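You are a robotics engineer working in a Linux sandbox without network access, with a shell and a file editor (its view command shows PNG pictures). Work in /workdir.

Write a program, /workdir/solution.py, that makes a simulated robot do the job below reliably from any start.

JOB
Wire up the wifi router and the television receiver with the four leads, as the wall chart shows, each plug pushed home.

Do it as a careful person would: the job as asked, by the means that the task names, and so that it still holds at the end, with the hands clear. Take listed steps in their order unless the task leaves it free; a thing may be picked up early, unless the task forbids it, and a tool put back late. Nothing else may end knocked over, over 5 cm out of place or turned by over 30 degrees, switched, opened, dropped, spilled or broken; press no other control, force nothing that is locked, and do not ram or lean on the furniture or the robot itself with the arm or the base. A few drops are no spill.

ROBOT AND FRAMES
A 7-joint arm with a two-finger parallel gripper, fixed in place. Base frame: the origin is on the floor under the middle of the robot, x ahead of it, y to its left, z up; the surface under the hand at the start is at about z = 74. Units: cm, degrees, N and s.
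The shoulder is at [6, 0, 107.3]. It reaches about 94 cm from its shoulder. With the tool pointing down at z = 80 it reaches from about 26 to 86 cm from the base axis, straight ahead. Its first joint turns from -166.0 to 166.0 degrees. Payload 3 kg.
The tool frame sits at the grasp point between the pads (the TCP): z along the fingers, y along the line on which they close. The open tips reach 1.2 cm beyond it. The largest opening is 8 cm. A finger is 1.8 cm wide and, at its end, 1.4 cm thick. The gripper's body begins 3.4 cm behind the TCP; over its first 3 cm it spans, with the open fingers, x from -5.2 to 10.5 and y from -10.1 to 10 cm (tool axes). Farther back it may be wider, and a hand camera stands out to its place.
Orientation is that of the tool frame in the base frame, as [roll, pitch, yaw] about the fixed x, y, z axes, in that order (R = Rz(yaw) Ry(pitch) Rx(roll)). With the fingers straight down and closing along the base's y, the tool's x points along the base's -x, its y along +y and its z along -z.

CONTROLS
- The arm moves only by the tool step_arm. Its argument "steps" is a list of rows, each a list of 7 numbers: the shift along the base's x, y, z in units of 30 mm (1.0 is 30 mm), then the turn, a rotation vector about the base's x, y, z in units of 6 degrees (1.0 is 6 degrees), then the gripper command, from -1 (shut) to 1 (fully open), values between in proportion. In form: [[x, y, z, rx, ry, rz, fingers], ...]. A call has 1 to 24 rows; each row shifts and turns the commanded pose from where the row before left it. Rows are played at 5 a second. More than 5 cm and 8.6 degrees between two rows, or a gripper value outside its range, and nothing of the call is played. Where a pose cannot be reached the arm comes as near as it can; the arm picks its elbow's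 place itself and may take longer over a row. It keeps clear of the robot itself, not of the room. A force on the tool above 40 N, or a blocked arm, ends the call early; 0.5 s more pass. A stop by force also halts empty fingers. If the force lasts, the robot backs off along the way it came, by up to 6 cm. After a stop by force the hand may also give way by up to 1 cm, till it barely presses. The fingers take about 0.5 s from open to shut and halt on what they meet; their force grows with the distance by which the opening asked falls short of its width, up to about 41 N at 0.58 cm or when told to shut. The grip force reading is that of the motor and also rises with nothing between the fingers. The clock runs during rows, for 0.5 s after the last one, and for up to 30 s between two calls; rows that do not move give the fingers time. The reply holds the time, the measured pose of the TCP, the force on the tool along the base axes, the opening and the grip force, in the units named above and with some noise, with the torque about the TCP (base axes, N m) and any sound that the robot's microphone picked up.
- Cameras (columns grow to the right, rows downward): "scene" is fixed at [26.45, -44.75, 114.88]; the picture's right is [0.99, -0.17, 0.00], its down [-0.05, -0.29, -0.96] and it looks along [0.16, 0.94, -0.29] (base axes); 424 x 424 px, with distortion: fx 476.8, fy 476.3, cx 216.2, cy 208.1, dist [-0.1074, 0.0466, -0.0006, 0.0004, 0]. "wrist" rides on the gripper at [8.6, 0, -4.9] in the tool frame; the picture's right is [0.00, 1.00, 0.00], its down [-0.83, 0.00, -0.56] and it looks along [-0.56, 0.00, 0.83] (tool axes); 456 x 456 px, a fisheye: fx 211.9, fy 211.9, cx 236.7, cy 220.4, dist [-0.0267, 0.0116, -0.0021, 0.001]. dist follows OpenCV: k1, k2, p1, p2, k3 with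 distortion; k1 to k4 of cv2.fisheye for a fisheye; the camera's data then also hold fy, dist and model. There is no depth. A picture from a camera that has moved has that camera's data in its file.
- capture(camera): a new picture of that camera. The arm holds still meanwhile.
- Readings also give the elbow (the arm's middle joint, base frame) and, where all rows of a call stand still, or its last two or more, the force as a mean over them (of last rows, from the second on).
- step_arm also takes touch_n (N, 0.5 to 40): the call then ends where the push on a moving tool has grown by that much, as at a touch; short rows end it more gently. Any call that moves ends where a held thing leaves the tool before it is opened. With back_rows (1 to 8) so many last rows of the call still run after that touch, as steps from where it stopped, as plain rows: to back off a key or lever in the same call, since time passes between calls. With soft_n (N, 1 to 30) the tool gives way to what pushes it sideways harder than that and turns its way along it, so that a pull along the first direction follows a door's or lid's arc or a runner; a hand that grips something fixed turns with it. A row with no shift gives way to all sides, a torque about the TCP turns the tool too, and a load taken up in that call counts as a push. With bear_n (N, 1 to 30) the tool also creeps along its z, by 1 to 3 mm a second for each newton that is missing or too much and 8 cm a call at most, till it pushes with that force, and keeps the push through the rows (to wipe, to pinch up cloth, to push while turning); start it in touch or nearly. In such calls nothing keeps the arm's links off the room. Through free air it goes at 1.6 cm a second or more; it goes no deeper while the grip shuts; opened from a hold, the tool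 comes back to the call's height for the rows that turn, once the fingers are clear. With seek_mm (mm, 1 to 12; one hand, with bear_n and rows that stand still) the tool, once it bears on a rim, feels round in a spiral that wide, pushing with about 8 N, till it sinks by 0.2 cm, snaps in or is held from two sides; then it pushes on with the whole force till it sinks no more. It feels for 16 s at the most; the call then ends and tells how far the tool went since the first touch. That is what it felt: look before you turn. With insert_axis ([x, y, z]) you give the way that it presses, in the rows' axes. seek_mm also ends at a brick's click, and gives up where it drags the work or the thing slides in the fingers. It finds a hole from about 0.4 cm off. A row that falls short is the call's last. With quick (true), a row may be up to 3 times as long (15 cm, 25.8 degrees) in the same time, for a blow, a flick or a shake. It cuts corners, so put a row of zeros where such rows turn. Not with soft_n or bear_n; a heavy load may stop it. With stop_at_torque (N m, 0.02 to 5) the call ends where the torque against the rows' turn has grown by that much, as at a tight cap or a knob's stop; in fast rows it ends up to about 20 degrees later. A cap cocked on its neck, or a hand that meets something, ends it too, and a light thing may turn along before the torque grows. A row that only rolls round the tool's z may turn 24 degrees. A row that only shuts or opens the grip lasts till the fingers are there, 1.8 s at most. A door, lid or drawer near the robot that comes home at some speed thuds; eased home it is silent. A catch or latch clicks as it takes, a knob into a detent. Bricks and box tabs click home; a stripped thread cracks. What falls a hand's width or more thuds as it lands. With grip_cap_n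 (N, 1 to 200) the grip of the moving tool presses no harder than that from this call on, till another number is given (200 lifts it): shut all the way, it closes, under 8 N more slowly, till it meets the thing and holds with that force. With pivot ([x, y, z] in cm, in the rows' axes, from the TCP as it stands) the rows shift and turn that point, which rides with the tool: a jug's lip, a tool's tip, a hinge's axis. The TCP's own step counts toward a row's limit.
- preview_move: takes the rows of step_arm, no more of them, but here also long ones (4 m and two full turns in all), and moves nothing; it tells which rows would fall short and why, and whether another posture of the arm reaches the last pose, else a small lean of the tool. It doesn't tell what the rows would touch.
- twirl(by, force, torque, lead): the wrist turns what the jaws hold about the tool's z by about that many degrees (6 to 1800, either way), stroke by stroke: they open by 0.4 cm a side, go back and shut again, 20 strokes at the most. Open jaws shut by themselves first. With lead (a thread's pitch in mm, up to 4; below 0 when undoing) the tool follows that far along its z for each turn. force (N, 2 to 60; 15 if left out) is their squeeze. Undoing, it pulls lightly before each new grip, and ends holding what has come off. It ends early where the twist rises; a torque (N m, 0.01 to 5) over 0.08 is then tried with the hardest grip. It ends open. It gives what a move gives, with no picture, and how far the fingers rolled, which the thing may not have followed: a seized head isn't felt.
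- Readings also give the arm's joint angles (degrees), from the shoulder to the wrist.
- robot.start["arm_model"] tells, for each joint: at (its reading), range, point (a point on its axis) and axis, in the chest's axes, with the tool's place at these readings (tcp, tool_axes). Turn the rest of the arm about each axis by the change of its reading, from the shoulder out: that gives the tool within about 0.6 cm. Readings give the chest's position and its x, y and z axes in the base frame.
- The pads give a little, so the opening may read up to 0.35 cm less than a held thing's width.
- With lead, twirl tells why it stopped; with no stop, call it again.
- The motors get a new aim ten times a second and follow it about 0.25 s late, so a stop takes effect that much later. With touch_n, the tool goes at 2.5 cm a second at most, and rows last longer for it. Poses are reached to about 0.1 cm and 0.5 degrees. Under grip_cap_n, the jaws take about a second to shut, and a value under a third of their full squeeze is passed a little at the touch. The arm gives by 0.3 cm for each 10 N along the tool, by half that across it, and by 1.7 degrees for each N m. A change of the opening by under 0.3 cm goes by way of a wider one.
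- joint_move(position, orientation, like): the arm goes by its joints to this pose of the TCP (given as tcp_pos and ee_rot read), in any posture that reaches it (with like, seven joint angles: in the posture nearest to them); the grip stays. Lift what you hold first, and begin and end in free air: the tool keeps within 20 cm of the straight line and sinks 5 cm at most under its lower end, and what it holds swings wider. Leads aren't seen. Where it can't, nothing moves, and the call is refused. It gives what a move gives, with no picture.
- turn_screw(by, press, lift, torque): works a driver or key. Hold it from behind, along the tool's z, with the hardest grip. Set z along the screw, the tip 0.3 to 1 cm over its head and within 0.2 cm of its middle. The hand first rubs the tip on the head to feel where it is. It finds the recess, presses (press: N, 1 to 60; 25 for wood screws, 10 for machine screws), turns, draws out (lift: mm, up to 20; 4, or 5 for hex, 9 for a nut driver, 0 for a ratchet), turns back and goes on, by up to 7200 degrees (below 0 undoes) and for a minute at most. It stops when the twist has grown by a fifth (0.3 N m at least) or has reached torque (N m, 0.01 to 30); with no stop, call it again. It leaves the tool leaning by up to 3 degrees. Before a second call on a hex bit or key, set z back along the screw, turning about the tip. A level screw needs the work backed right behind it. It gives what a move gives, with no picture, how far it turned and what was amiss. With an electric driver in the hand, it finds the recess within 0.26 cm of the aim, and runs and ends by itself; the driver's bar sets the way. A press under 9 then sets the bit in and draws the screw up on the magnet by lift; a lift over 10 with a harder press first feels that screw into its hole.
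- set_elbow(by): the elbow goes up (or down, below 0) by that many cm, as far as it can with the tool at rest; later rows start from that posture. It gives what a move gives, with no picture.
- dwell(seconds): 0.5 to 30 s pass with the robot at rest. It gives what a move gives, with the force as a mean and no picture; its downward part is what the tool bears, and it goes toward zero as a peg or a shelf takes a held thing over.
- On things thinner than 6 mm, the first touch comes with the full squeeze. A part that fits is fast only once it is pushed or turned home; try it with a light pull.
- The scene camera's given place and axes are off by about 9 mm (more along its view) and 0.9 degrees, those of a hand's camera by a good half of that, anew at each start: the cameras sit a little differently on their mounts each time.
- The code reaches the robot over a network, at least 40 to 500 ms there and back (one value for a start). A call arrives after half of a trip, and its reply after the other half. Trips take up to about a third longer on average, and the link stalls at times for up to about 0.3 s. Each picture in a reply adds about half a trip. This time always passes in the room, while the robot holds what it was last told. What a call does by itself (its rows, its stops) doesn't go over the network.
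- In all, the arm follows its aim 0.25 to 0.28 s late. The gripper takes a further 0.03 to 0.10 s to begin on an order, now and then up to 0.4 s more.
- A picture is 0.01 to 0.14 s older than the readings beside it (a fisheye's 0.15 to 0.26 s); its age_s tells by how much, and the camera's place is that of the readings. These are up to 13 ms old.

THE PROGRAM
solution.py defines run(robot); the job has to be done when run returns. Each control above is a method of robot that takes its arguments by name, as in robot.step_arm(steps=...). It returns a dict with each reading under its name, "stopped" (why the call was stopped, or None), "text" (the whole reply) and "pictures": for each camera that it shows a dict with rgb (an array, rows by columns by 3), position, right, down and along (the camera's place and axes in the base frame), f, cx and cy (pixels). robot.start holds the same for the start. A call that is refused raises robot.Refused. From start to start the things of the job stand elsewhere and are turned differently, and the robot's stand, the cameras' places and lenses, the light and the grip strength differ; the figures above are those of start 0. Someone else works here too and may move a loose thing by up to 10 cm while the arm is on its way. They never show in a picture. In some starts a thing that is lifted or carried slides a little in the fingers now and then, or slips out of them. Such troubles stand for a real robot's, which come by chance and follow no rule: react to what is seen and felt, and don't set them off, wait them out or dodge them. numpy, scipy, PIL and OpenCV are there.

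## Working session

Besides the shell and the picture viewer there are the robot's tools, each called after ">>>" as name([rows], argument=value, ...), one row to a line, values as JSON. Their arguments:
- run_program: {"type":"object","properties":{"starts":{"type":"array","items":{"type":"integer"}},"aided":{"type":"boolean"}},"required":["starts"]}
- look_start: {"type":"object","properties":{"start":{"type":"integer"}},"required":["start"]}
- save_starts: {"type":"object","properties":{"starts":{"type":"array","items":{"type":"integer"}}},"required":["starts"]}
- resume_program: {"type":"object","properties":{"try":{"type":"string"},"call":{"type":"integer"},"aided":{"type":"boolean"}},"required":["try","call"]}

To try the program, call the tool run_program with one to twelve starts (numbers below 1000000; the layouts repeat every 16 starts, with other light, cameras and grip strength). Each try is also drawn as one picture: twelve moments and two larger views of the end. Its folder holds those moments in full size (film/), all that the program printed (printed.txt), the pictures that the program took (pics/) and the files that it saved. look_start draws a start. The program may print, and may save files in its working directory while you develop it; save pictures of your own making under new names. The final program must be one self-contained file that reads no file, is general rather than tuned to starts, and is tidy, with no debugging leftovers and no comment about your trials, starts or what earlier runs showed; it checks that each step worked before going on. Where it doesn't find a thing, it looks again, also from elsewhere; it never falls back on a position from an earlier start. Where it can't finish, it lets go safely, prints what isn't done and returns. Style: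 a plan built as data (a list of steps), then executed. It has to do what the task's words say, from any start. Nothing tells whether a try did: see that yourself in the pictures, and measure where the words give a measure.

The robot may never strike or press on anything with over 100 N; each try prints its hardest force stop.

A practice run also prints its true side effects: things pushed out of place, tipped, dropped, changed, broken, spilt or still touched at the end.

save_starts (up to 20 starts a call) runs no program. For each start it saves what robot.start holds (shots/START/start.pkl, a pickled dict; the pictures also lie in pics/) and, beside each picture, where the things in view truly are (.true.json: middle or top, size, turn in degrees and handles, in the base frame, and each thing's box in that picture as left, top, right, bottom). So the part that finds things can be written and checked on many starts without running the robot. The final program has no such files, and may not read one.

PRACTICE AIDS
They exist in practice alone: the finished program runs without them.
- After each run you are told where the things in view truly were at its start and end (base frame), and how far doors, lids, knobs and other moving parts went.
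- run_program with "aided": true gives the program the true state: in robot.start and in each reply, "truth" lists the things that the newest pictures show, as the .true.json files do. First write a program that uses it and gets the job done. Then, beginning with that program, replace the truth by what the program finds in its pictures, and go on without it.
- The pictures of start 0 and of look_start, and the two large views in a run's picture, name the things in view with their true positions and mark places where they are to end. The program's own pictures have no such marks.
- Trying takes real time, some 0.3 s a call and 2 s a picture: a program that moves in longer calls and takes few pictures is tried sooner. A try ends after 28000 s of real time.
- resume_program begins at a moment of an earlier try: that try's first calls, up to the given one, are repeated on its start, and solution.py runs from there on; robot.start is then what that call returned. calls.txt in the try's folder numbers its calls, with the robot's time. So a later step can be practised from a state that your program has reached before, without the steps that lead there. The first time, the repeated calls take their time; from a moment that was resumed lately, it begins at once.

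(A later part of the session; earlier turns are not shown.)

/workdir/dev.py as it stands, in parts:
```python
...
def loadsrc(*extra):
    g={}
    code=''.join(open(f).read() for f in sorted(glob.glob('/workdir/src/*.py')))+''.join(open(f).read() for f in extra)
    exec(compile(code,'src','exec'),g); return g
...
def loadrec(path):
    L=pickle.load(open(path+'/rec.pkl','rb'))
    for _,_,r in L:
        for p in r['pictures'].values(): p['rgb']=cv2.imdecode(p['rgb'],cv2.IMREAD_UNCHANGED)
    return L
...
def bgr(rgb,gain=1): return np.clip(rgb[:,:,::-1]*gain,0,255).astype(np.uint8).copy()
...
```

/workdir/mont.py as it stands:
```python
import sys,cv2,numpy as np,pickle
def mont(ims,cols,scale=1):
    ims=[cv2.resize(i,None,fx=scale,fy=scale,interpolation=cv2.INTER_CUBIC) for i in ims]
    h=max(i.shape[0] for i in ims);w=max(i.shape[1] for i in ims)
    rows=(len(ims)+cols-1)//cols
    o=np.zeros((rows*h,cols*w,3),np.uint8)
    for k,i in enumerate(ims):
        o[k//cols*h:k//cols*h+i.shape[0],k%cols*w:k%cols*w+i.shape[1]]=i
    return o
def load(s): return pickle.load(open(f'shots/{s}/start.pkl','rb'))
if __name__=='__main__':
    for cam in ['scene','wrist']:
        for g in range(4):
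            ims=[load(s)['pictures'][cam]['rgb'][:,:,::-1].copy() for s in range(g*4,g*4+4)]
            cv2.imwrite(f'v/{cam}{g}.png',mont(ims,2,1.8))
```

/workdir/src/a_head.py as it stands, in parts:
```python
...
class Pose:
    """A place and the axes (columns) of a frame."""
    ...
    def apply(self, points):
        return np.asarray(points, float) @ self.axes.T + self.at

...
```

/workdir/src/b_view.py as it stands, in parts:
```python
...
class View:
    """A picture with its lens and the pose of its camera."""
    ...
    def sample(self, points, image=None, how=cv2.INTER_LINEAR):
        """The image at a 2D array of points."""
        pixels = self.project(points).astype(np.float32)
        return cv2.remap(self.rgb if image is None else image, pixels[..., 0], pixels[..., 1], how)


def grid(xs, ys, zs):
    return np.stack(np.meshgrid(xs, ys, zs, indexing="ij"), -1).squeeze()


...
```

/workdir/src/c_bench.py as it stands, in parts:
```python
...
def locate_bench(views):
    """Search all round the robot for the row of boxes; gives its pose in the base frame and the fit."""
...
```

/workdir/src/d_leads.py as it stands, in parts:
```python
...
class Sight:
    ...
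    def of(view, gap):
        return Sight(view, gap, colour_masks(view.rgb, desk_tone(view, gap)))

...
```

View /workdir/v/a.png

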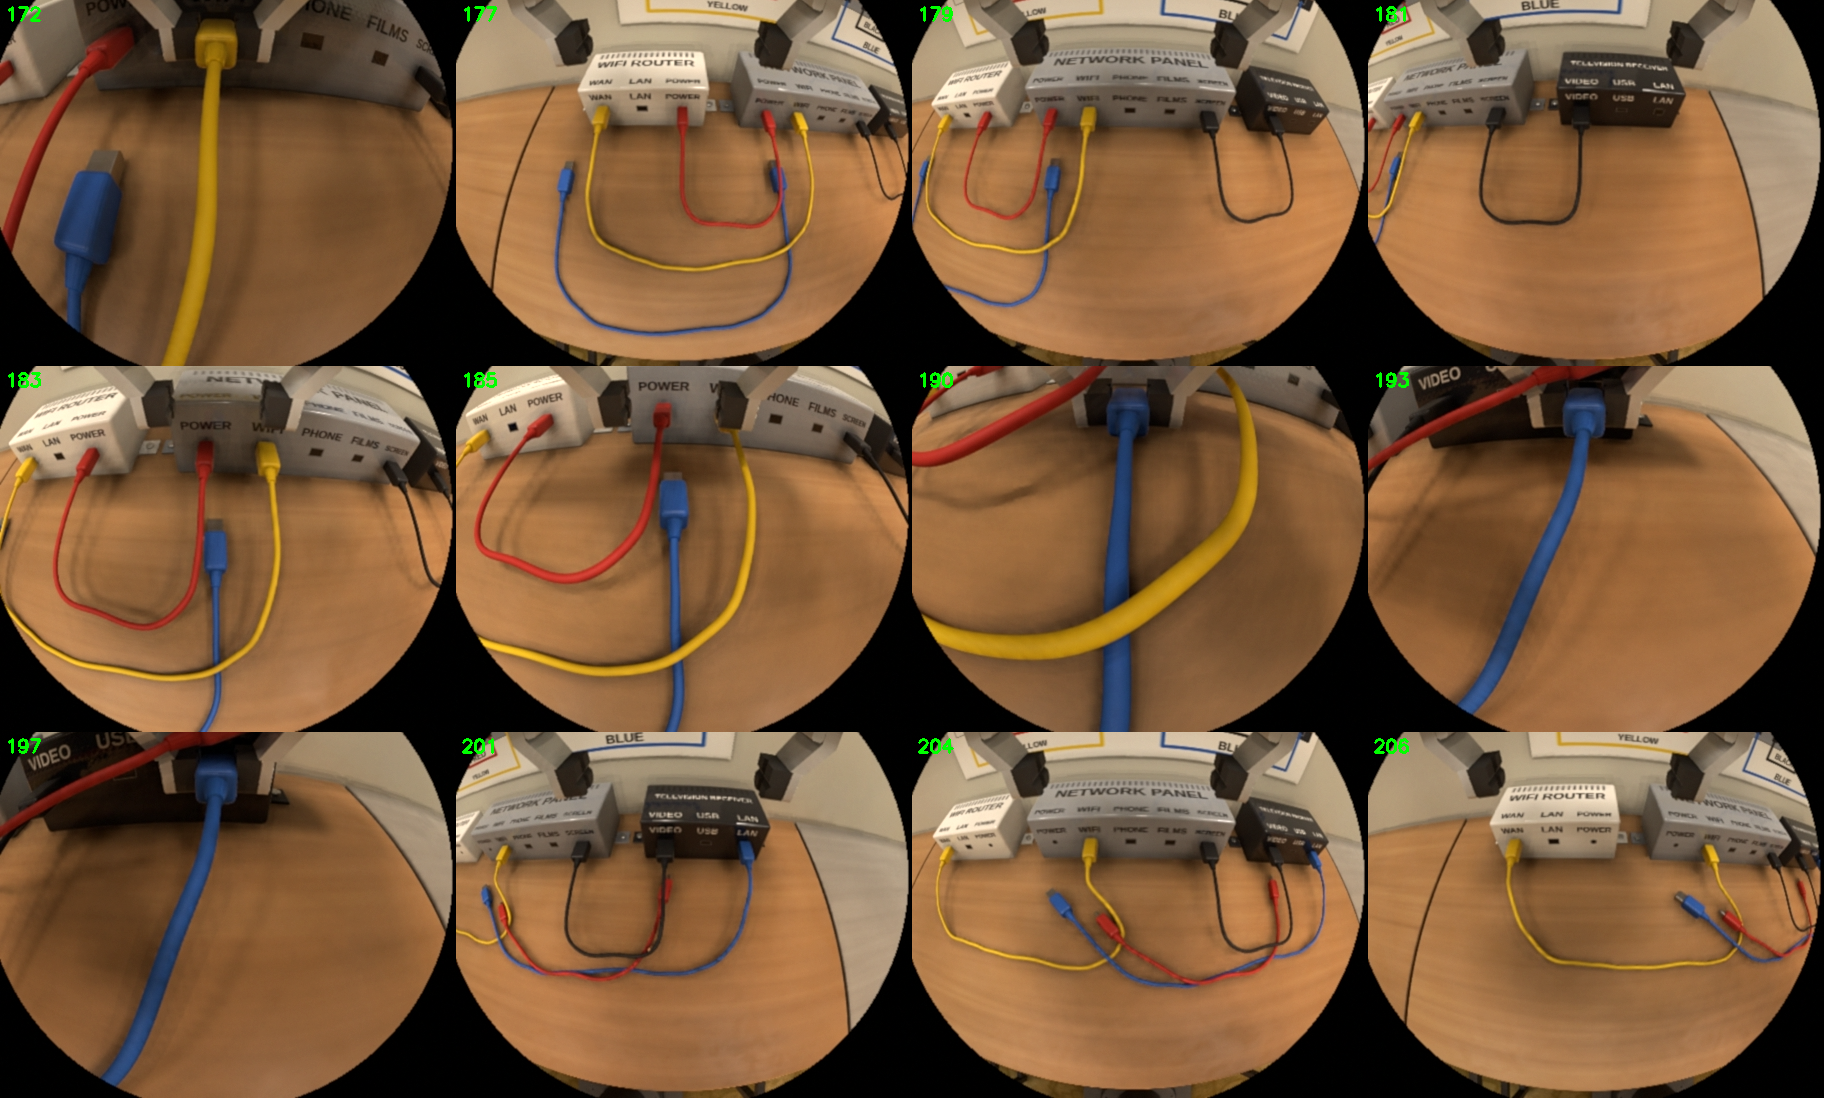

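View /workdir/runs/007_start3/film.png

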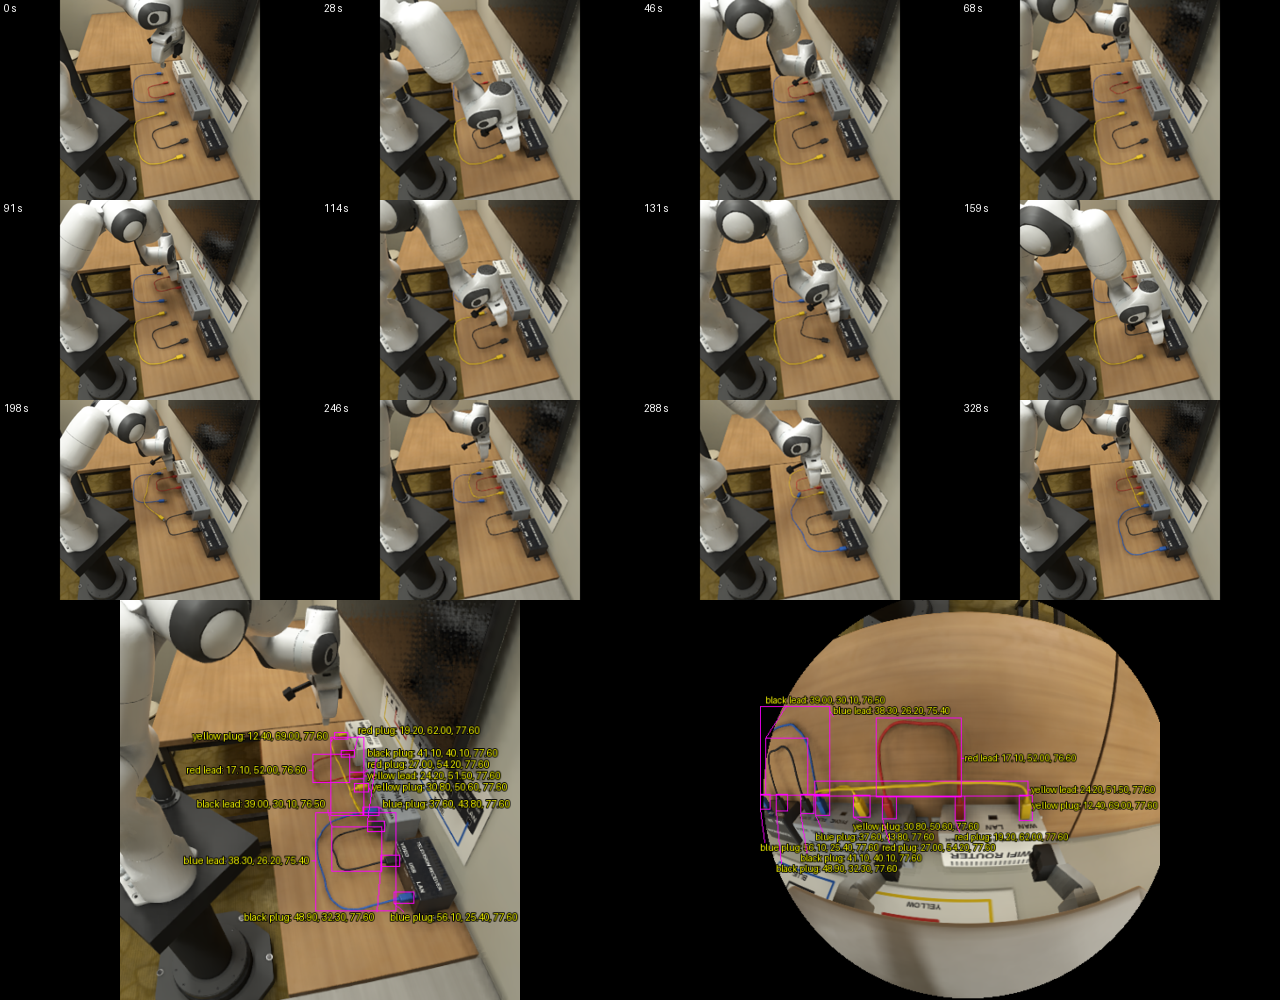

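```bash
cd /workdir; cat > t_lay.py <<'E'
from dev import *
from mont import load
g=loadsrc(); globals().update(g)
ims=[]
for s in range(16):
    st=load(s); hand=Pose(np.array(st['tcp_pos']),Rotation.from_euler('xyz',st['ee_rot'],degrees=True).as_matrix())
    vs=[View.of(st['pictures']['scene']),View.of(st['pictures']['wrist'],hand)]
    B,f=locate_bench(vs[:1]); k=5
    im=bgr(vs[0].sample(B.apply(grid(np.arange(-46,46,1/k),np.arange(4,-40,-1/k),.5).transpose(1,0,2)),how=cv2.INTER_CUBIC),1.3)
    px=lambda x,y:(int((x+46)*k),int((4-y)*k))
    for a,b,d in [(-31,-5,21),(-21,-10,15),(10,21,15),(5,31,21)]: cv2.rectangle(im,px(a,0),px(b,-d),(255,255,255),1)
    cv2.putText(im,str(s),(5,20),0,.7,(0,255,0),2); ims.append(im)
cv2.imwrite('v/a.png',mont(ims,4))
E
python3 t_lay.py
```

```text
(no output)
```

View /workdir/v/a.png

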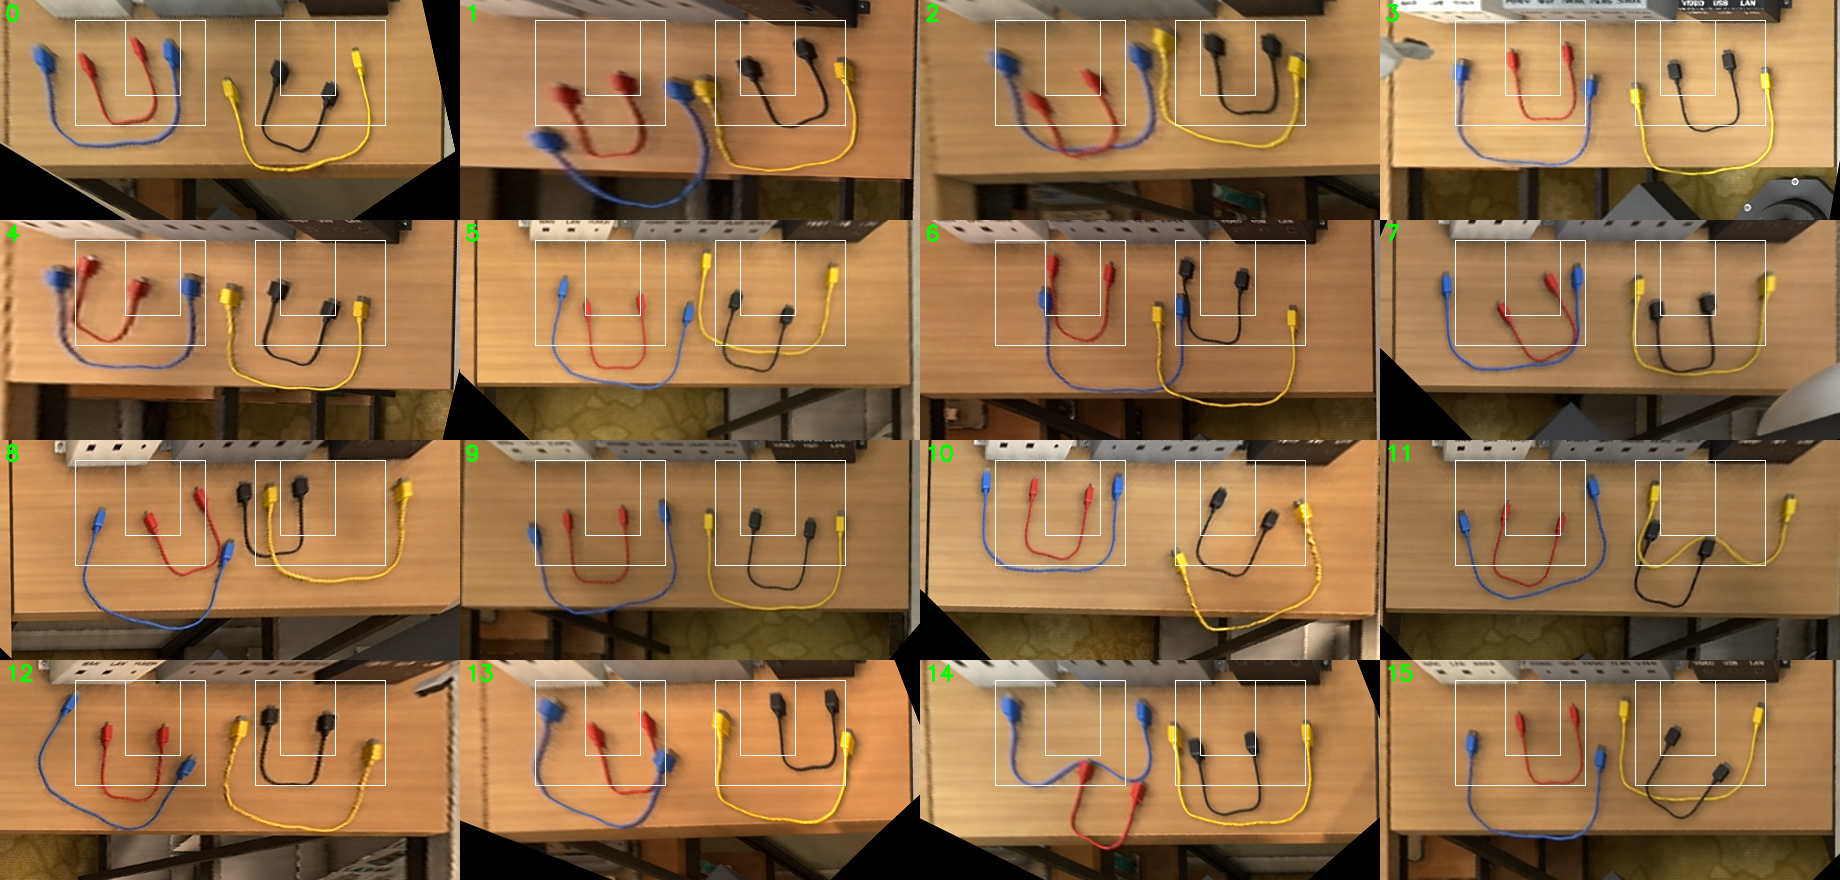

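```bash
cd /workdir && ls -la . src runs && cat src/a_head.py src/b_view.py src/c_bench.py
```

```text
.:
total 17220
drwxr-xr-x  8 agent agent    4096 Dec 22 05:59 .
drwxr-xr-x 22 root  root     4096 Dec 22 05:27 ..
-rw-r--r--  1 agent agent    2318 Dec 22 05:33 ba0.py
-rw-r--r--  1 agent agent    3275 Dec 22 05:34 ba1.py
-rw-r--r--  1 agent agent 8741382 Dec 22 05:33 cal0.pkl
-rw-r--r--  1 agent agent 8741685 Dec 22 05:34 cal1.pkl
-rw-r--r--  1 agent agent    1742 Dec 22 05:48 dev.py
-rw-r--r--  1 agent agent     591 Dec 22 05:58 film.py
-rw-r--r--  1 agent agent    1788 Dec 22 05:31 geo.py
-rw-r--r--  1 agent agent    1847 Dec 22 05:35 lib0.py
-rw-r--r--  1 agent agent     895 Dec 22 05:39 m0.py
-rw-r--r--  1 agent agent     812 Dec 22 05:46 mkviews.py
-rw-r--r--  1 agent agent     716 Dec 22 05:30 mont.py
drwxr-xr-x  2 agent agent    4096 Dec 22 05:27 pics
-rw-r--r--  1 agent agent     939 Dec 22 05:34 pl0.py
drwxr-xr-x 16 agent agent    4096 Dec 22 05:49 runs
-rw-r--r--  1 agent agent    1251 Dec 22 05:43 shim.py
drwxr-xr-x 18 agent agent    4096 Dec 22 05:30 shots
-rw-r--r--  1 agent agent     538 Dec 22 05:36 show.py
-rw-r--r--  1 agent agent   30764 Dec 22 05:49 solution.py
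drwxr-xr-x  2 agent agent    4096 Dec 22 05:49 src
drwxr-xr-x  3 agent agent    4096 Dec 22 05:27 start0
-rw-r--r--  1 agent agent     445 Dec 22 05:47 t_col.py
-rw-r--r--  1 agent agent     813 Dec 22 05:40 t_find.py
-rw-r--r--  1 agent agent     910 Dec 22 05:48 t_fit.py
-rw-r--r--  1 agent agent     725 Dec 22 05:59 t_lay.py
drwxr-xr-x  2 agent agent    4096 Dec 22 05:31 v
-rw-r--r--  1 agent agent    1230 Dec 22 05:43 x_cal.py
-rw-r--r--  1 agent agent    2552 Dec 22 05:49 x_prim.py
-rw-r--r--  1 agent agent     699 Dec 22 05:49 x_run.py

runs:
total 64
drwxr-xr-x 16 agent agent 4096 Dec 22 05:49 .
drwxr-xr-x  8 agent agent 4096 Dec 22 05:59 ..
drwxr-xr-x  3 agent agent 4096 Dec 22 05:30 002_start1
drwxr-xr-x  4 agent agent 4096 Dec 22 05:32 003_start0
drwxr-xr-x  4 agent agent 4096 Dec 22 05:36 004_start0
drwxr-xr-x  4 agent agent 4096 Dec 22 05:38 005_start0
drwxr-xr-x  4 agent agent 4096 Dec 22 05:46 006_start0
drwxr-xr-x  4 agent agent 4096 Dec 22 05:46 006_start1
drwxr-xr-x  4 agent agent 4096 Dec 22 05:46 006_start2
drwxr-xr-x  4 agent agent 4096 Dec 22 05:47 006_start3
drwxr-xr-x  4 agent agent 4096 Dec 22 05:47 006_start4
drwxr-xr-x  4 agent agent 4096 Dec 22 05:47 006_start5
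drwxr-xr-x  4 agent agent 4096 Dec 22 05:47 006_start6
drwxr-xr-x  4 agent agent 4096 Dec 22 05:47 006_start7
drwxr-xr-x  4 agent agent 4096 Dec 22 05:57 007_start0
drwxr-xr-x  4 agent agent 4096 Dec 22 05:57 007_start3

src:
total 40
drwxr-xr-x 2 agent agent 4096 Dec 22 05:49 .
drwxr-xr-x 8 agent agent 4096 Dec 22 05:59 ..
-rw-r--r-- 1 agent agent 3351 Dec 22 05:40 a_head.py
-rw-r--r-- 1 agent agent 3454 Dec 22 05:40 b_view.py
-rw-r--r-- 1 agent agent 6411 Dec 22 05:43 c_bench.py
-rw-r--r-- 1 agent agent 9247 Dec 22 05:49 d_leads.py
-rw-r--r-- 1 agent agent 2569 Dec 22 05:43 e_arm.py
"""Wire the router and the television receiver to the network panel as the wall chart shows.

Lengths are in cm and angles in degrees. The bench frame has its origin on the desk under the
panel's middle socket: x runs along the boxes to the right, y into the wall and z up. A heading
is a turn about z, zero facing the wall.
"""
from dataclasses import dataclass, field, replace
from itertools import combinations

import cv2
import numpy as np
from scipy import ndimage
from scipy.optimize import least_squares
from scipy.spatial.transform import Rotation

UP = np.array([0.0, 0.0, 1.0])
INWARD = np.array([0.0, 1.0, 0.0])
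ROUGH_DESK_Z = 74.0

# The equipment, in the bench frame.
SOCKET_Z = 3.6
SOCKETS = {
    "router WAN": (-31.0, "network"), "router LAN": (-26.0, "network"), "router POWER": (-21.0, "power"),
    "panel POWER": (-10.0, "power"), "panel WIFI": (-5.0, "network"), "panel PHONE": (0.0, "network"),
    "panel FILMS": (5.0, "network"), "panel SCREEN": (10.0, "video"),
    "receiver VIDEO": (21.0, "video"), "receiver USB": (26.0, "usb"), "receiver LAN": (31.0, "network"),
}
MOUTHS = {"network": (1.4, 1.0), "power": (0.75, 0.75), "video": (1.6, 0.62), "usb": (1.45, 0.65)}
WALL_Y = 10.0

# Coarse look of the bench: x range, y range, z range, samples along each, brightness, warmth.
PATCHES = [
    ((-32, -20), (1.5, 6.5), (7, 7), (6, 3, 1), 1.0, 0.2),
    ((-32, -20), (0, 0), (1.5, 5.5), (6, 1, 2), 0.8, 0.3),
    ((-11, 11), (1.5, 6.5), (7.5, 7.5), (8, 3, 1), 0.6, 0.0),
    ((-11, 11), (0, 0), (1.5, 5.5), (8, 1, 2), 0.4, 0.2),
    ((20, 32), (1.5, 6.5), (7, 7), (6, 3, 1), 0.2, 0.1),
    ((20, 32), (0, 0), (1.5, 5.5), (6, 1, 2), 0.15, 0.4),
    ((-42, 42), (-26, -2), (0, 0), (12, 4, 1), 0.5, 1.0),
    ((-40, 40), (-1.5, -1.5), (0, 0), (16, 1, 1), 0.45, 1.0),
    ((-40, 40), (WALL_Y, WALL_Y), (9.5, 9.5), (16, 1, 1), 0.65, 0.3),
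    ((-27, 27), (WALL_Y, WALL_Y), (15, 15), (10, 1, 1), 0.7, 0.3),
    ((-9, 9), (WALL_Y, WALL_Y), (21, 24), (4, 1, 2), 0.35, 0.2),
    ((17, 26), (WALL_Y, WALL_Y), (21, 24), (4, 1, 2), 0.18, 0.2),
]


class Trouble(Exception):
    """A step did not work out."""


def turn(axis, degrees):
    return Rotation.from_euler(axis, degrees, degrees=True).as_matrix()


def wrap(degrees):
    return (degrees + 180.0) % 360.0 - 180.0


def unit(vector):
    return vector / (np.linalg.norm(vector, axis=-1, keepdims=True) + 1e-12)


@dataclass(frozen=True)
class Pose:
    """A place and the axes (columns) of a frame."""
    at: np.ndarray
    axes: np.ndarray

    def __matmul__(self, other):
        return Pose(self.apply(other.at), self.axes @ other.axes)

    def apply(self, points):
        return np.asarray(points, float) @ self.axes.T + self.at

    def inverse(self):
        return Pose(-self.at @ self.axes, self.axes.T)

    def shifted(self, by):
        return Pose(self.at + by, self.axes)


def small_pose(six):
    """The pose of a shift and a rotation vector in degrees."""
    return Pose(np.array(six[:3], float), Rotation.from_rotvec(six[3:6], degrees=True).as_matrix())


def hand_pose(at, heading=0.0, lean=0.0):
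    """Fingers down, the camera behind them looking along the heading, the wrist leaning back."""
    down = np.array([[0.0, -1.0, 0.0], [-1.0, 0.0, 0.0], [0.0, 0.0, -1.0]])
    return Pose(np.array(at, float), turn("z", heading) @ turn("x", lean) @ down)


# ---------------------------------------------------------------------------------- pictures

@dataclass(frozen=True)
class View:
    """A picture with its lens and the pose of its camera."""
    rgb: np.ndarray
    lens: dict
    pose: Pose
    hand: Pose = None

    @staticmethod
    def of(picture, hand=None):
        left, _, right = np.linalg.svd(np.array([picture[k] for k in ("right", "down", "along")], float).T)
        lens = {k: picture.get(k) for k in ("f", "fy", "cx", "cy", "dist", "model")}
        return View(np.asarray(picture["rgb"], np.float32), lens,
                    Pose(np.array(picture["position"], float), left @ right), hand)

    def project(self, points):
        local = (np.asarray(points, float) - self.pose.at) @ self.pose.axes
        x, y, z = local[..., 0], local[..., 1], local[..., 2]
        k = self.lens["dist"] if self.lens["dist"] is not None else np.zeros(5)
        if self.lens["model"] == "fisheye":
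            radius = np.hypot(x, y) + 1e-9
            angle = np.arctan2(radius, z)
            square = angle * angle
            scale = angle * (1 + square * (k[0] + square * (k[1] + square * (k[2] + square * k[3])))) / radius
        else:
            z = np.maximum(z, 1e-3)
            square = np.minimum((x * x + y * y) / (z * z), 1.0)
            scale = (1 + square * (k[0] + square * k[1])) / z
        return np.stack([x * scale * self.lens["f"] + self.lens["cx"],
                         y * scale * (self.lens["fy"] or self.lens["f"]) + self.lens["cy"]], -1)

    def inside(self, pixels):
        rows, columns = self.rgb.shape[:2]
        x, y = pixels[..., 0], pixels[..., 1]
        within = (x > 1) & (y > 1) & (x < columns - 2) & (y < rows - 2)
        if self.lens["model"] == "fisheye":
            within &= np.hypot(x - self.lens["cx"], y - self.lens["cy"]) < 1.06 * self.lens["f"]
        return within

    def sees(self, points, gap=None):
        """Whether points are in the picture and, with the fingers' gap given, not behind the hand."""
        seen = self.inside(self.project(points))
        if self.hand is not None and gap is not None:
            into_hand = self.hand.inverse()
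            eye = into_hand.apply(self.pose.at)
            ray = into_hand.apply(points) - eye
            seen &= ray[..., 2] > -0.27 * ray[..., 0]
            for x in (1.2, -1.2):
                _, y, z = np.moveaxis(eye + ray * ((x - eye[0]) / np.minimum(ray[..., :1], -1e-6)), -1, 0)
                outer = gap / 2 + 1.8 + np.clip(-0.6 - z, 0.0, 3.0)
                seen &= ~((z < 1.65) & (np.abs(y) > gap / 2 - 0.4) & (np.abs(y) < outer))
        return seen

    def sample(self, points, image=None, how=cv2.INTER_LINEAR):
        """The image at a 2D array of points."""
        pixels = self.project(points).astype(np.float32)
        return cv2.remap(self.rgb if image is None else image, pixels[..., 0], pixels[..., 1], how)


def grid(xs, ys, zs):
    return np.stack(np.meshgrid(xs, ys, zs, indexing="ij"), -1).squeeze()


def peak(score):
    """The place of a 2D array's maximum, to a fraction of a cell, and its value."""
    i, j = np.unravel_index(score.argmax(), score.shape)
    if not (0 < i < score.shape[0] - 1 and 0 < j < score.shape[1] - 1):
        return np.array([i, j], float), 0.0
    lines = score[i - 1:i + 2, j], score[i, j - 1:j + 2]
    return np.array([i, j]) + [0.5 * (a - c) / min(a - 2 * b + c, -1e-9) for a, b, c in lines], score[i, j]


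# ---------------------------------------------------------------------------------- the bench

def bench_likeness(views, places):
    """How well the pictures fit a bench at each place (x, y, heading), from -1 to 1."""
    points, wanted = [], []
    for xs, ys, zs, counts, brightness, warmth in PATCHES:
        patch = grid(*(np.linspace(*span, count) for span, count in zip((xs, ys, zs), counts))).reshape(-1, 3)
        points.append(patch)
        wanted.append(np.tile([np.log(brightness), warmth], (len(patch), 1)))
    points, wanted = np.vstack(points), np.vstack(wanted).astype(np.float32)
    total, weight = np.zeros(len(places)), np.zeros(len(places))
    for view in views:
        logs = np.log(cv2.GaussianBlur(view.rgb, (0, 0), 1.5) + 8.0)
        tones = np.dstack([logs.mean(2), logs[..., 0] - logs[..., 2]])
        for first in range(0, len(places), 2000):
            part = slice(first, first + 2000)
            x, y, heading = places[part].T[..., None]
            cos, sin = np.cos(np.radians(heading)), np.sin(np.radians(heading))
            world = np.stack(np.broadcast_arrays(x + cos * points[:, 0] - sin * points[:, 1],
                                                 y + sin * points[:, 0] + cos * points[:, 1],
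                                                 ROUGH_DESK_Z + points[:, 2]), -1)
            pixels = view.project(world).astype(np.float32)
            seen = view.inside(pixels)
            if view.hand is not None:
                seen &= pixels[..., 1] < view.lens["cy"] + 0.7 * view.lens["f"]
            seen = seen[..., None].astype(np.float32)
            count = seen.sum(1, keepdims=True) + 1e-3
            found = cv2.remap(tones, pixels[..., 0], pixels[..., 1], cv2.INTER_LINEAR)
            a, b = ((v - (v * seen).sum(1, keepdims=True) / count) * seen for v in (found, wanted))
            match = (a * b).sum(1) / np.sqrt(((a * a).sum(1) + 1.0) * ((b * b).sum(1) + 1.0))
            share = count.ravel() / len(points)
            total[part] += match.mean(1) * share
            weight[part] += share
    return total / np.maximum(weight, 0.6 * len(views))


def locate_bench(views):
    """Search all round the robot for the row of boxes; gives its pose in the base frame and the fit."""
    aside, ahead, heading = grid(np.arange(-45, 46, 3.0), np.arange(39, 94, 3.0),
                                 np.arange(-180, 180, 5.0)).reshape(-1, 3).T
    cos, sin = np.cos(np.radians(heading)), np.sin(np.radians(heading))
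    places = np.c_[cos * aside - sin * ahead, sin * aside + cos * ahead, heading]
    steps = grid(*[np.arange(-2.0, 3.0)] * 3).reshape(-1, 3)
    for keep, size in ((20, 1.2), (3, 0.5), (1, 0.25)):
        best = places[np.argsort(-bench_likeness(views, places))[:keep]]
        places = (best[:, None] + steps * size).reshape(-1, 3)
    fits = bench_likeness(views, places)
    x, y, heading = places[fits.argmax()]
    return Pose(np.array([x, y, ROUGH_DESK_Z]), turn("z", heading)), fits.max()


CELL = 0.05


def socket_likeness(view, name, reach, depth=0.0):
    """How much each place (x, z) within reach of a socket's own looks like that socket."""
    x, kind = SOCKETS[name]
    width, height = MOUTHS[kind]
    half_x, half_z, margin = 25, 19, int(round(reach / CELL))
    across, up = np.abs(grid(np.arange(-half_x, half_x + 1), np.arange(-half_z, half_z + 1), 0)[..., :2]
                        * CELL).transpose(2, 0, 1)
    beyond = np.hypot(across, up) - width / 2 if kind == "power" else np.maximum(across - width / 2, up - height / 2)
    outlined = name.startswith("receiver")
    pattern = np.exp(-(beyond / 0.07) ** 2) if outlined else np.clip(0.5 + beyond / CELL, 0, 1)
    ray = np.array([x, depth, SOCKET_Z]) - view.pose.at
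    blur = 0.7 * np.linalg.norm(ray) / view.lens["f"] / CELL
    pattern = ndimage.gaussian_filter(pattern, blur * np.hypot(ray[[0, 2]], ray[1]) / ray[1], mode="nearest")
    points = grid(x + CELL * np.arange(-half_x - margin, half_x + margin + 1), depth,
                  SOCKET_Z + CELL * np.arange(-half_z - margin, half_z + margin + 1))
    patch = view.sample(points, view.rgb.mean(2), cv2.INTER_CUBIC)
    return cv2.matchTemplate(patch, pattern.astype(np.float32), cv2.TM_CCOEFF_NORMED)


def match_socket_row(view):
    """The shift of the whole row of sockets from where it is thought to be, and how well it fits."""
    best, reach = (0.0, np.zeros(3)), 6.0
    margin = int(round(reach / CELL))
    for depth in np.arange(-5.0, 5.1, 0.5):
        maps = [socket_likeness(view, name, reach, depth)[:, margin - 35:margin + 36]
                for name in SOCKETS if not name.startswith("receiver")]
        place, fit = peak(np.mean([ndimage.maximum_filter(m, 5) + m for m in maps], 0) / 2)
        if fit > best[0]:
            best = fit, np.array([(place[0] - margin) * CELL, depth, (place[1] - 35) * CELL])
    return best[1], best[0]


def find_sockets(view, reach, gap):
    """The pixel of each socket that shows clearly."""
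    found = {}
    for name, (x, _) in SOCKETS.items():
        centre = np.array([x, 0.0, SOCKET_Z])
        ray = centre - view.pose.at
        around = centre + grid([-1.2, 0, 1.2], 0, [-0.9, 0.9]).reshape(-1, 3)
        if np.linalg.norm(ray) > 32 or unit(ray)[1] < 0.55 or not view.sees(around, gap).all():
            continue
        place, fit = peak(socket_likeness(view, name, reach))
        if fit > (0.55 if name.startswith("receiver") else 0.75):
            aside, up = place * CELL - reach
            found[name] = view.project(centre + [aside, 0.0, up])
    return found


def fit_bench(sightings, bench):
    """Fit the bench's pose and the hand camera's seat to sockets seen in views (base frame)."""
    def poses(values):
        return bench @ small_pose([*values[:3], 0, 0, values[3]]), small_pose(values[4:])

    def misfit(values):
        frame, seat = poses(values)
        errors = [(replace(view, pose=view.pose @ seat).project(
            frame.apply([[SOCKETS[name][0], 0.0, SOCKET_Z] for name in found])) - list(found.values())).ravel()
            for view, found in sightings]
        expected = [(frame.at[2] - ROUGH_DESK_Z) / 1.0, *(values[4:7] / 0.8), *(values[7:] / 0.8)]
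        return np.concatenate([*errors, 0.3 * np.array(expected)])

    result = least_squares(misfit, np.zeros(10), loss="soft_l1", f_scale=0.4)
    return *poses(result.x), float(np.median(np.abs(result.fun[:-7])))
```

```bash
cd /workdir && cat src/d_leads.py src/e_arm.py
```

```text
# ---------------------------------------------------------------------------------- the leads

@dataclass(frozen=True)
class PlugShape:
    """A plug's frame is in the middle of its body: x across, y toward the nose, z up."""
    width: float
    height: float
    length: float
    nose_length: float
    nose_width: float
    nose_height: float

    @property
    def tip(self):
        return np.array([0.0, self.length / 2 + self.nose_length, 0.0])


SHAPES = {"network": PlugShape(1.6, 1.5, 3.0, 1.2, 1.2, 0.8),
          "power": PlugShape(1.3, 1.3, 3.0, 0.95, 0.55, 0.55),
          "video": PlugShape(2.1, 1.3, 3.0, 0.9, 1.4, 0.45)}
LEADS = {"red": "power", "black": "video", "yellow": "network", "blue": "network"}
BOOT_LENGTH = 1.2
DESK_FRONT_Y = -29.0


def desk_tone(view, gap):
    """The desk's log colour in a picture, which tells the light."""
    points = grid(np.arange(-43, 43, 0.7), np.arange(DESK_FRONT_Y + 2, -1, 0.7), 0)
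    ray = points - view.pose.at
    weight = view.sees(points, gap) / np.linalg.norm(ray, axis=-1) ** 2
    logs = np.log(view.sample(points) + 10.0).reshape(-1, 3)
    order = np.argsort(logs, axis=0)
    middle = (np.cumsum(weight.ravel()[order], 0) < weight.sum() / 2).sum(0)
    return np.take_along_axis(logs, order, 0)[np.minimum(middle, len(logs) - 1), range(3)]


def colour_masks(rgb, tone):
    """For each lead, how far each pixel has its colour, from 0 to 1."""
    logs = np.log(np.maximum(rgb, 0.0) + 10.0) - tone
    light, redder, bluer = logs.mean(-1), logs[..., 0] - logs[..., 1], logs[..., 2] - logs[..., 1]
    cold = bluer - redder

    def over(value, limit, width):
        return np.clip(0.5 + (value - limit) / width, 0.0, 1.0).astype(np.float32)

    masks = {"red": over(redder + 0.35 * bluer, 0.36, 0.4),
             "yellow": over(-bluer - 0.5 * redder, 0.42, 0.45) * over(-redder, -0.35, 0.2),
             "blue": over(cold, 0.8, 0.5) * over(-redder, 0.25, 0.2)}
    masks["black"] = over(cold - 0.45 * light, 0.55, 0.35) * over(-light, 0.12, 0.25) 
    masks["black"] *= 1 - cv2.dilate(over(cold, 1.05, 0.2), np.ones((5, 5)))
    return masks


@dataclass(frozen=True)
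class Sight:
    """A view with the leads' colours picked out."""
    view: View
    gap: float
    masks: dict

    @staticmethod
    def of(view, gap):
        return Sight(view, gap, colour_masks(view.rgb, desk_tone(view, gap)))

    def mask(self, colour, points):
        """The colour's mask at a 2D array of points, and where it can be trusted."""
        trusted = self.view.sees(points, self.gap)
        if colour in ("black", "yellow"):
            eye = self.view.pose.at
            floor = eye + (points - eye) * (eye[2] / np.maximum(eye[2] - points[..., 2:], 1e-3))
            trusted &= (floor[..., 1] > DESK_FRONT_Y + 0.3) & (np.abs(floor[..., 0]) < 60)
            if colour == "black":
                trusted &= floor[..., 1] < -0.3
        return self.view.sample(points, self.masks[colour]), trusted


MAP_CELL = 0.15
MAP_X, MAP_Y = np.arange(-52, 52, MAP_CELL), np.arange(-36, 2, MAP_CELL)


def desk_map(sights, colour, height=0.8):
    """Where a colour lies on the desk, as seen from the steepest views."""
    points = grid(MAP_X, MAP_Y, height)
    total, weight = np.zeros(points.shape[:2]), np.full(points.shape[:2], 1e-6)
    for sight in sights:
        mask, trusted = sight.mask(colour, points)
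        steep = trusted * unit(sight.view.pose.at - points)[..., 2].clip(0) ** 10
        total += mask * steep
        weight += steep
    return (total / weight).astype(np.float32)


def spot_plugs(layer, shape):
    """Plug-like places in a desk map, best first, as (fit, pose)."""
    cells = np.arange(-24, 25) * MAP_CELL
    best, headings = np.full(layer.shape, -1.0, np.float32), np.zeros(layer.shape)
    for heading in range(-180, 180, 10):
        x, y = np.moveaxis(grid(cells, cells, 0) @ turn("z", heading), -1, 0)[:2]
        x, half, end = np.abs(x), shape.width / 2, shape.length / 2
        parts = [(0.8, (x < half - 0.1) & (np.abs(y) < end - 0.1)),
                 (0.2, (x < 0.25) & (y < -end) & (y > -end - 1.9)),
                 (-0.45, (x > half + 0.25) & (x < half + 0.7) & (np.abs(y) < end)),
                 (-0.25, (x > 0.6) & (x < half + 0.3) & (y < -end - 0.5) & (y > -end - 1.6)),
                 (-0.3, (x < half) & (y > end + 1.1) & (y < end + 1.8))]
        score = cv2.filter2D(layer, -1, sum(w * part / part.sum() for w, part in parts).astype(np.float32))
        headings[score > best] = heading
        best = np.maximum(best, score)
    tops = np.argwhere((best == ndimage.maximum_filter(best, 17)) & (best > 0.45))
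    return sorted(((float(best[i, j]), Pose(np.array([MAP_X[i], MAP_Y[j], shape.height / 2]), turn("z", headings[i, j])))
                   for i, j in tops), key=lambda spot: -spot[0])


def to_segment(points, start, end):
    """The distance of points from a segment, and how far along it they are."""
    along = np.clip((points - start) @ (end - start) / ((end - start) @ (end - start) + 1e-12), 0, 1)
    return np.linalg.norm(points - start - along[..., None] * (end - start), axis=-1), along


class Outline:
    """A plug's silhouette in one sight, on a plane through the plug that faces the camera."""

    def __init__(self, sight, colour, pose):
        self.shape = shape = SHAPES[LEADS[colour]]
        self.eye = sight.view.pose.at
        self.range = np.linalg.norm(pose.at - self.eye)
        ahead = unit(pose.at - self.eye)
        right = unit(np.cross(sight.view.pose.axes[:, 1], ahead))
        self.axes = np.c_[right, np.cross(ahead, right), ahead]
        self.pixel = self.range / sight.view.lens["f"]
        cells = np.arange(-3.6, 3.6, max(self.pixel, 0.055))
        plane = grid(cells, cells, self.range)
        points = self.eye + plane @ self.axes.T
        mask, used = sight.mask(colour, points)
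        for other in LEADS:
            if other not in (colour, "black"):
                used &= ~ndimage.binary_dilation(sight.mask(other, points)[0] > 0.5, iterations=2)
        flat, end = plane[..., :2], shape.length / 2
        depth = self.distance(flat, pose)
        used &= depth < 0.5
        cable = self.flatten(pose.apply([[0, -end - BOOT_LENGTH - 0.5, 0], [0, -end - 4, -0.3]]))[0]
        used &= to_segment(flat, *cable)[0] > 0.55
        if colour == "black":
            nose = self.box_distance(flat, pose, (0, end + shape.nose_length / 2, 0),
                                     (shape.nose_width, shape.nose_length, shape.nose_height))
            used &= (nose > 0.25) | (depth < -0.15)
        self.flat, self.mask = flat[used], mask[used]

    def flatten(self, points):
        local = (points - self.eye) @ self.axes
        scale = self.range / np.maximum(local[:, 2], 1.0)
        return local[:, :2] * scale[:, None], scale

    def box_distance(self, flat, pose, middle, size, rounding=0.2):
        corners = middle + grid(*[(-1, 1)] * 3).reshape(-1, 3) * (np.array(size) / 2 - rounding)
        corners = self.flatten(pose.apply(corners))[0]
        corners = corners[cv2.convexHull(corners.astype(np.float32), returnPoints=False).ravel()]
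        edges = list(zip(corners, np.roll(corners, -1, 0)))
        distance = np.min([to_segment(flat, a, b)[0] for a, b in edges], 0)
        inside = np.all([(flat - a) @ [a[1] - b[1], b[0] - a[0]] > 0 for a, b in edges], 0)
        return np.where(inside, -distance, distance) - rounding

    def distance(self, flat, pose):
        """How far points of the plane lie outside the body and its boot."""
        shape = self.shape
        body = self.box_distance(flat, pose, (0, 0, 0), (shape.width, shape.length, shape.height))
        ends, scale = self.flatten(pose.apply([[0, -shape.length / 2, 0], [0, -shape.length / 2 - BOOT_LENGTH, 0]]))
        distance, along = to_segment(flat, *ends)
        return np.minimum(body, distance - (0.43 * scale[0] * (1 - along) + 0.3 * scale[1] * along))

    def drawn(self, pose, blur=0.8):
        return 0.5 - 0.5 * np.tanh(self.distance(self.flat, pose) / (blur * self.pixel))


def fit_plug(sights, colour, guess, spread=(3, 3, 0.3, 6, 6, 60)):
    """Fit a plug's pose, trusting the guess within the spread (shifts and turns in its own axes).

    Gives the pose and the overlap of the silhouettes in the sight that fits worst."""
    values, spread = np.zeros(6), np.array(spread, float)
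    for blur in (3.0, 1.5, 0.8):
        outlines = [Outline(sight, colour, guess @ small_pose(values)) for sight in sights]
        outlines = [outline for outline in outlines if len(outline.mask) > 60]
        if not outlines:
            return guess, 0.0

        def misfit(trial):
            pose = guess @ small_pose(trial)
            return np.concatenate([o.drawn(pose, blur) - o.mask for o in outlines] + [0.7 * trial / spread])

        values = least_squares(misfit, values, x_scale=[0.1, 0.1, 0.1, 4, 4, 4], max_nfev=10, ftol=1e-3).x
    pose = guess @ small_pose(values)
    pairs = [(outline.drawn(pose), outline.mask) for outline in outlines]
    return pose, min(np.minimum(*pair).sum() / (np.maximum(*pair).sum() + 20.0) for pair in pairs)


def heading_of(pose):
    return float(np.degrees(np.arctan2(-pose.axes[0, 1], pose.axes[1, 1])))


# ---------------------------------------------------------------------------------- the arm

class Arm:
    """The robot, spoken to in the bench frame."""

    def __init__(self, robot):
        self.robot = robot
        self.reading = robot.start
        self.bench = small_pose(np.zeros(6))
        self.seat = small_pose(np.zeros(6))
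        self.aim = self.measured()
        self.opening = 8.0

    def measured(self):
        return Pose(np.array(self.reading["tcp_pos"], float), turn("xyz", self.reading["ee_rot"]))

    @property
    def pose(self):
        return self.bench.inverse() @ self.measured()

    @property
    def force(self):
        return np.array(self.reading.get("mean force", self.reading["force"]), float) @ self.bench.axes

    @property
    def gap(self):
        return float(self.reading["finger_gap"])

    def row(self, shift=(0, 0, 0), twist=(0, 0, 0)):
        return [float(v) for v in (*np.divide(shift, 3.0), *np.divide(twist, 6.0), self.opening / 4.0 - 1.0)]

    def play(self, rows, **options):
        """Play rows; False if the robot ended them early."""
        for first in range(0, len(rows), 24):
            self.reading = self.robot.step_arm(steps=rows[first:first + 24], **options)
            if self.reading["stopped"]:
                self.aim = self.measured()
                return False
        return True

    def rows_to(self, poses, pace):
        rows = []
        for pose in poses:
            goal = self.bench @ pose
            shift = goal.at - self.aim.at
            twist = Rotation.from_matrix(goal.axes @ self.aim.axes.T).as_rotvec(degrees=True)
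            count = int(max(1, np.ceil(np.linalg.norm(shift) / pace), np.ceil(np.linalg.norm(twist) / 7.0)))
            rows += [self.row(shift / count, twist / count)] * count
            self.aim = goal
        return rows

    def move(self, *poses, pace=3.5, rest=3, **options):
        """Go through the poses in straight lines, at so many cm a row, and settle."""
        rows = self.rows_to(poses, pace)
        return self.play(rows + [self.row()] * rest, **options)

    def set_fingers(self, opening):
        self.opening = float(np.clip(opening, 0.0, 8.0))
        self.play([self.row()] * 2)

    def raw_view(self):
        return View.of(self.robot.capture(camera="wrist")["pictures"]["wrist"], self.measured())

    def in_bench(self, raw):
        into = self.bench.inverse()
        return replace(raw, pose=into @ raw.pose @ self.seat, hand=into @ raw.hand)

    def look(self):
        return self.in_bench(self.raw_view())
```

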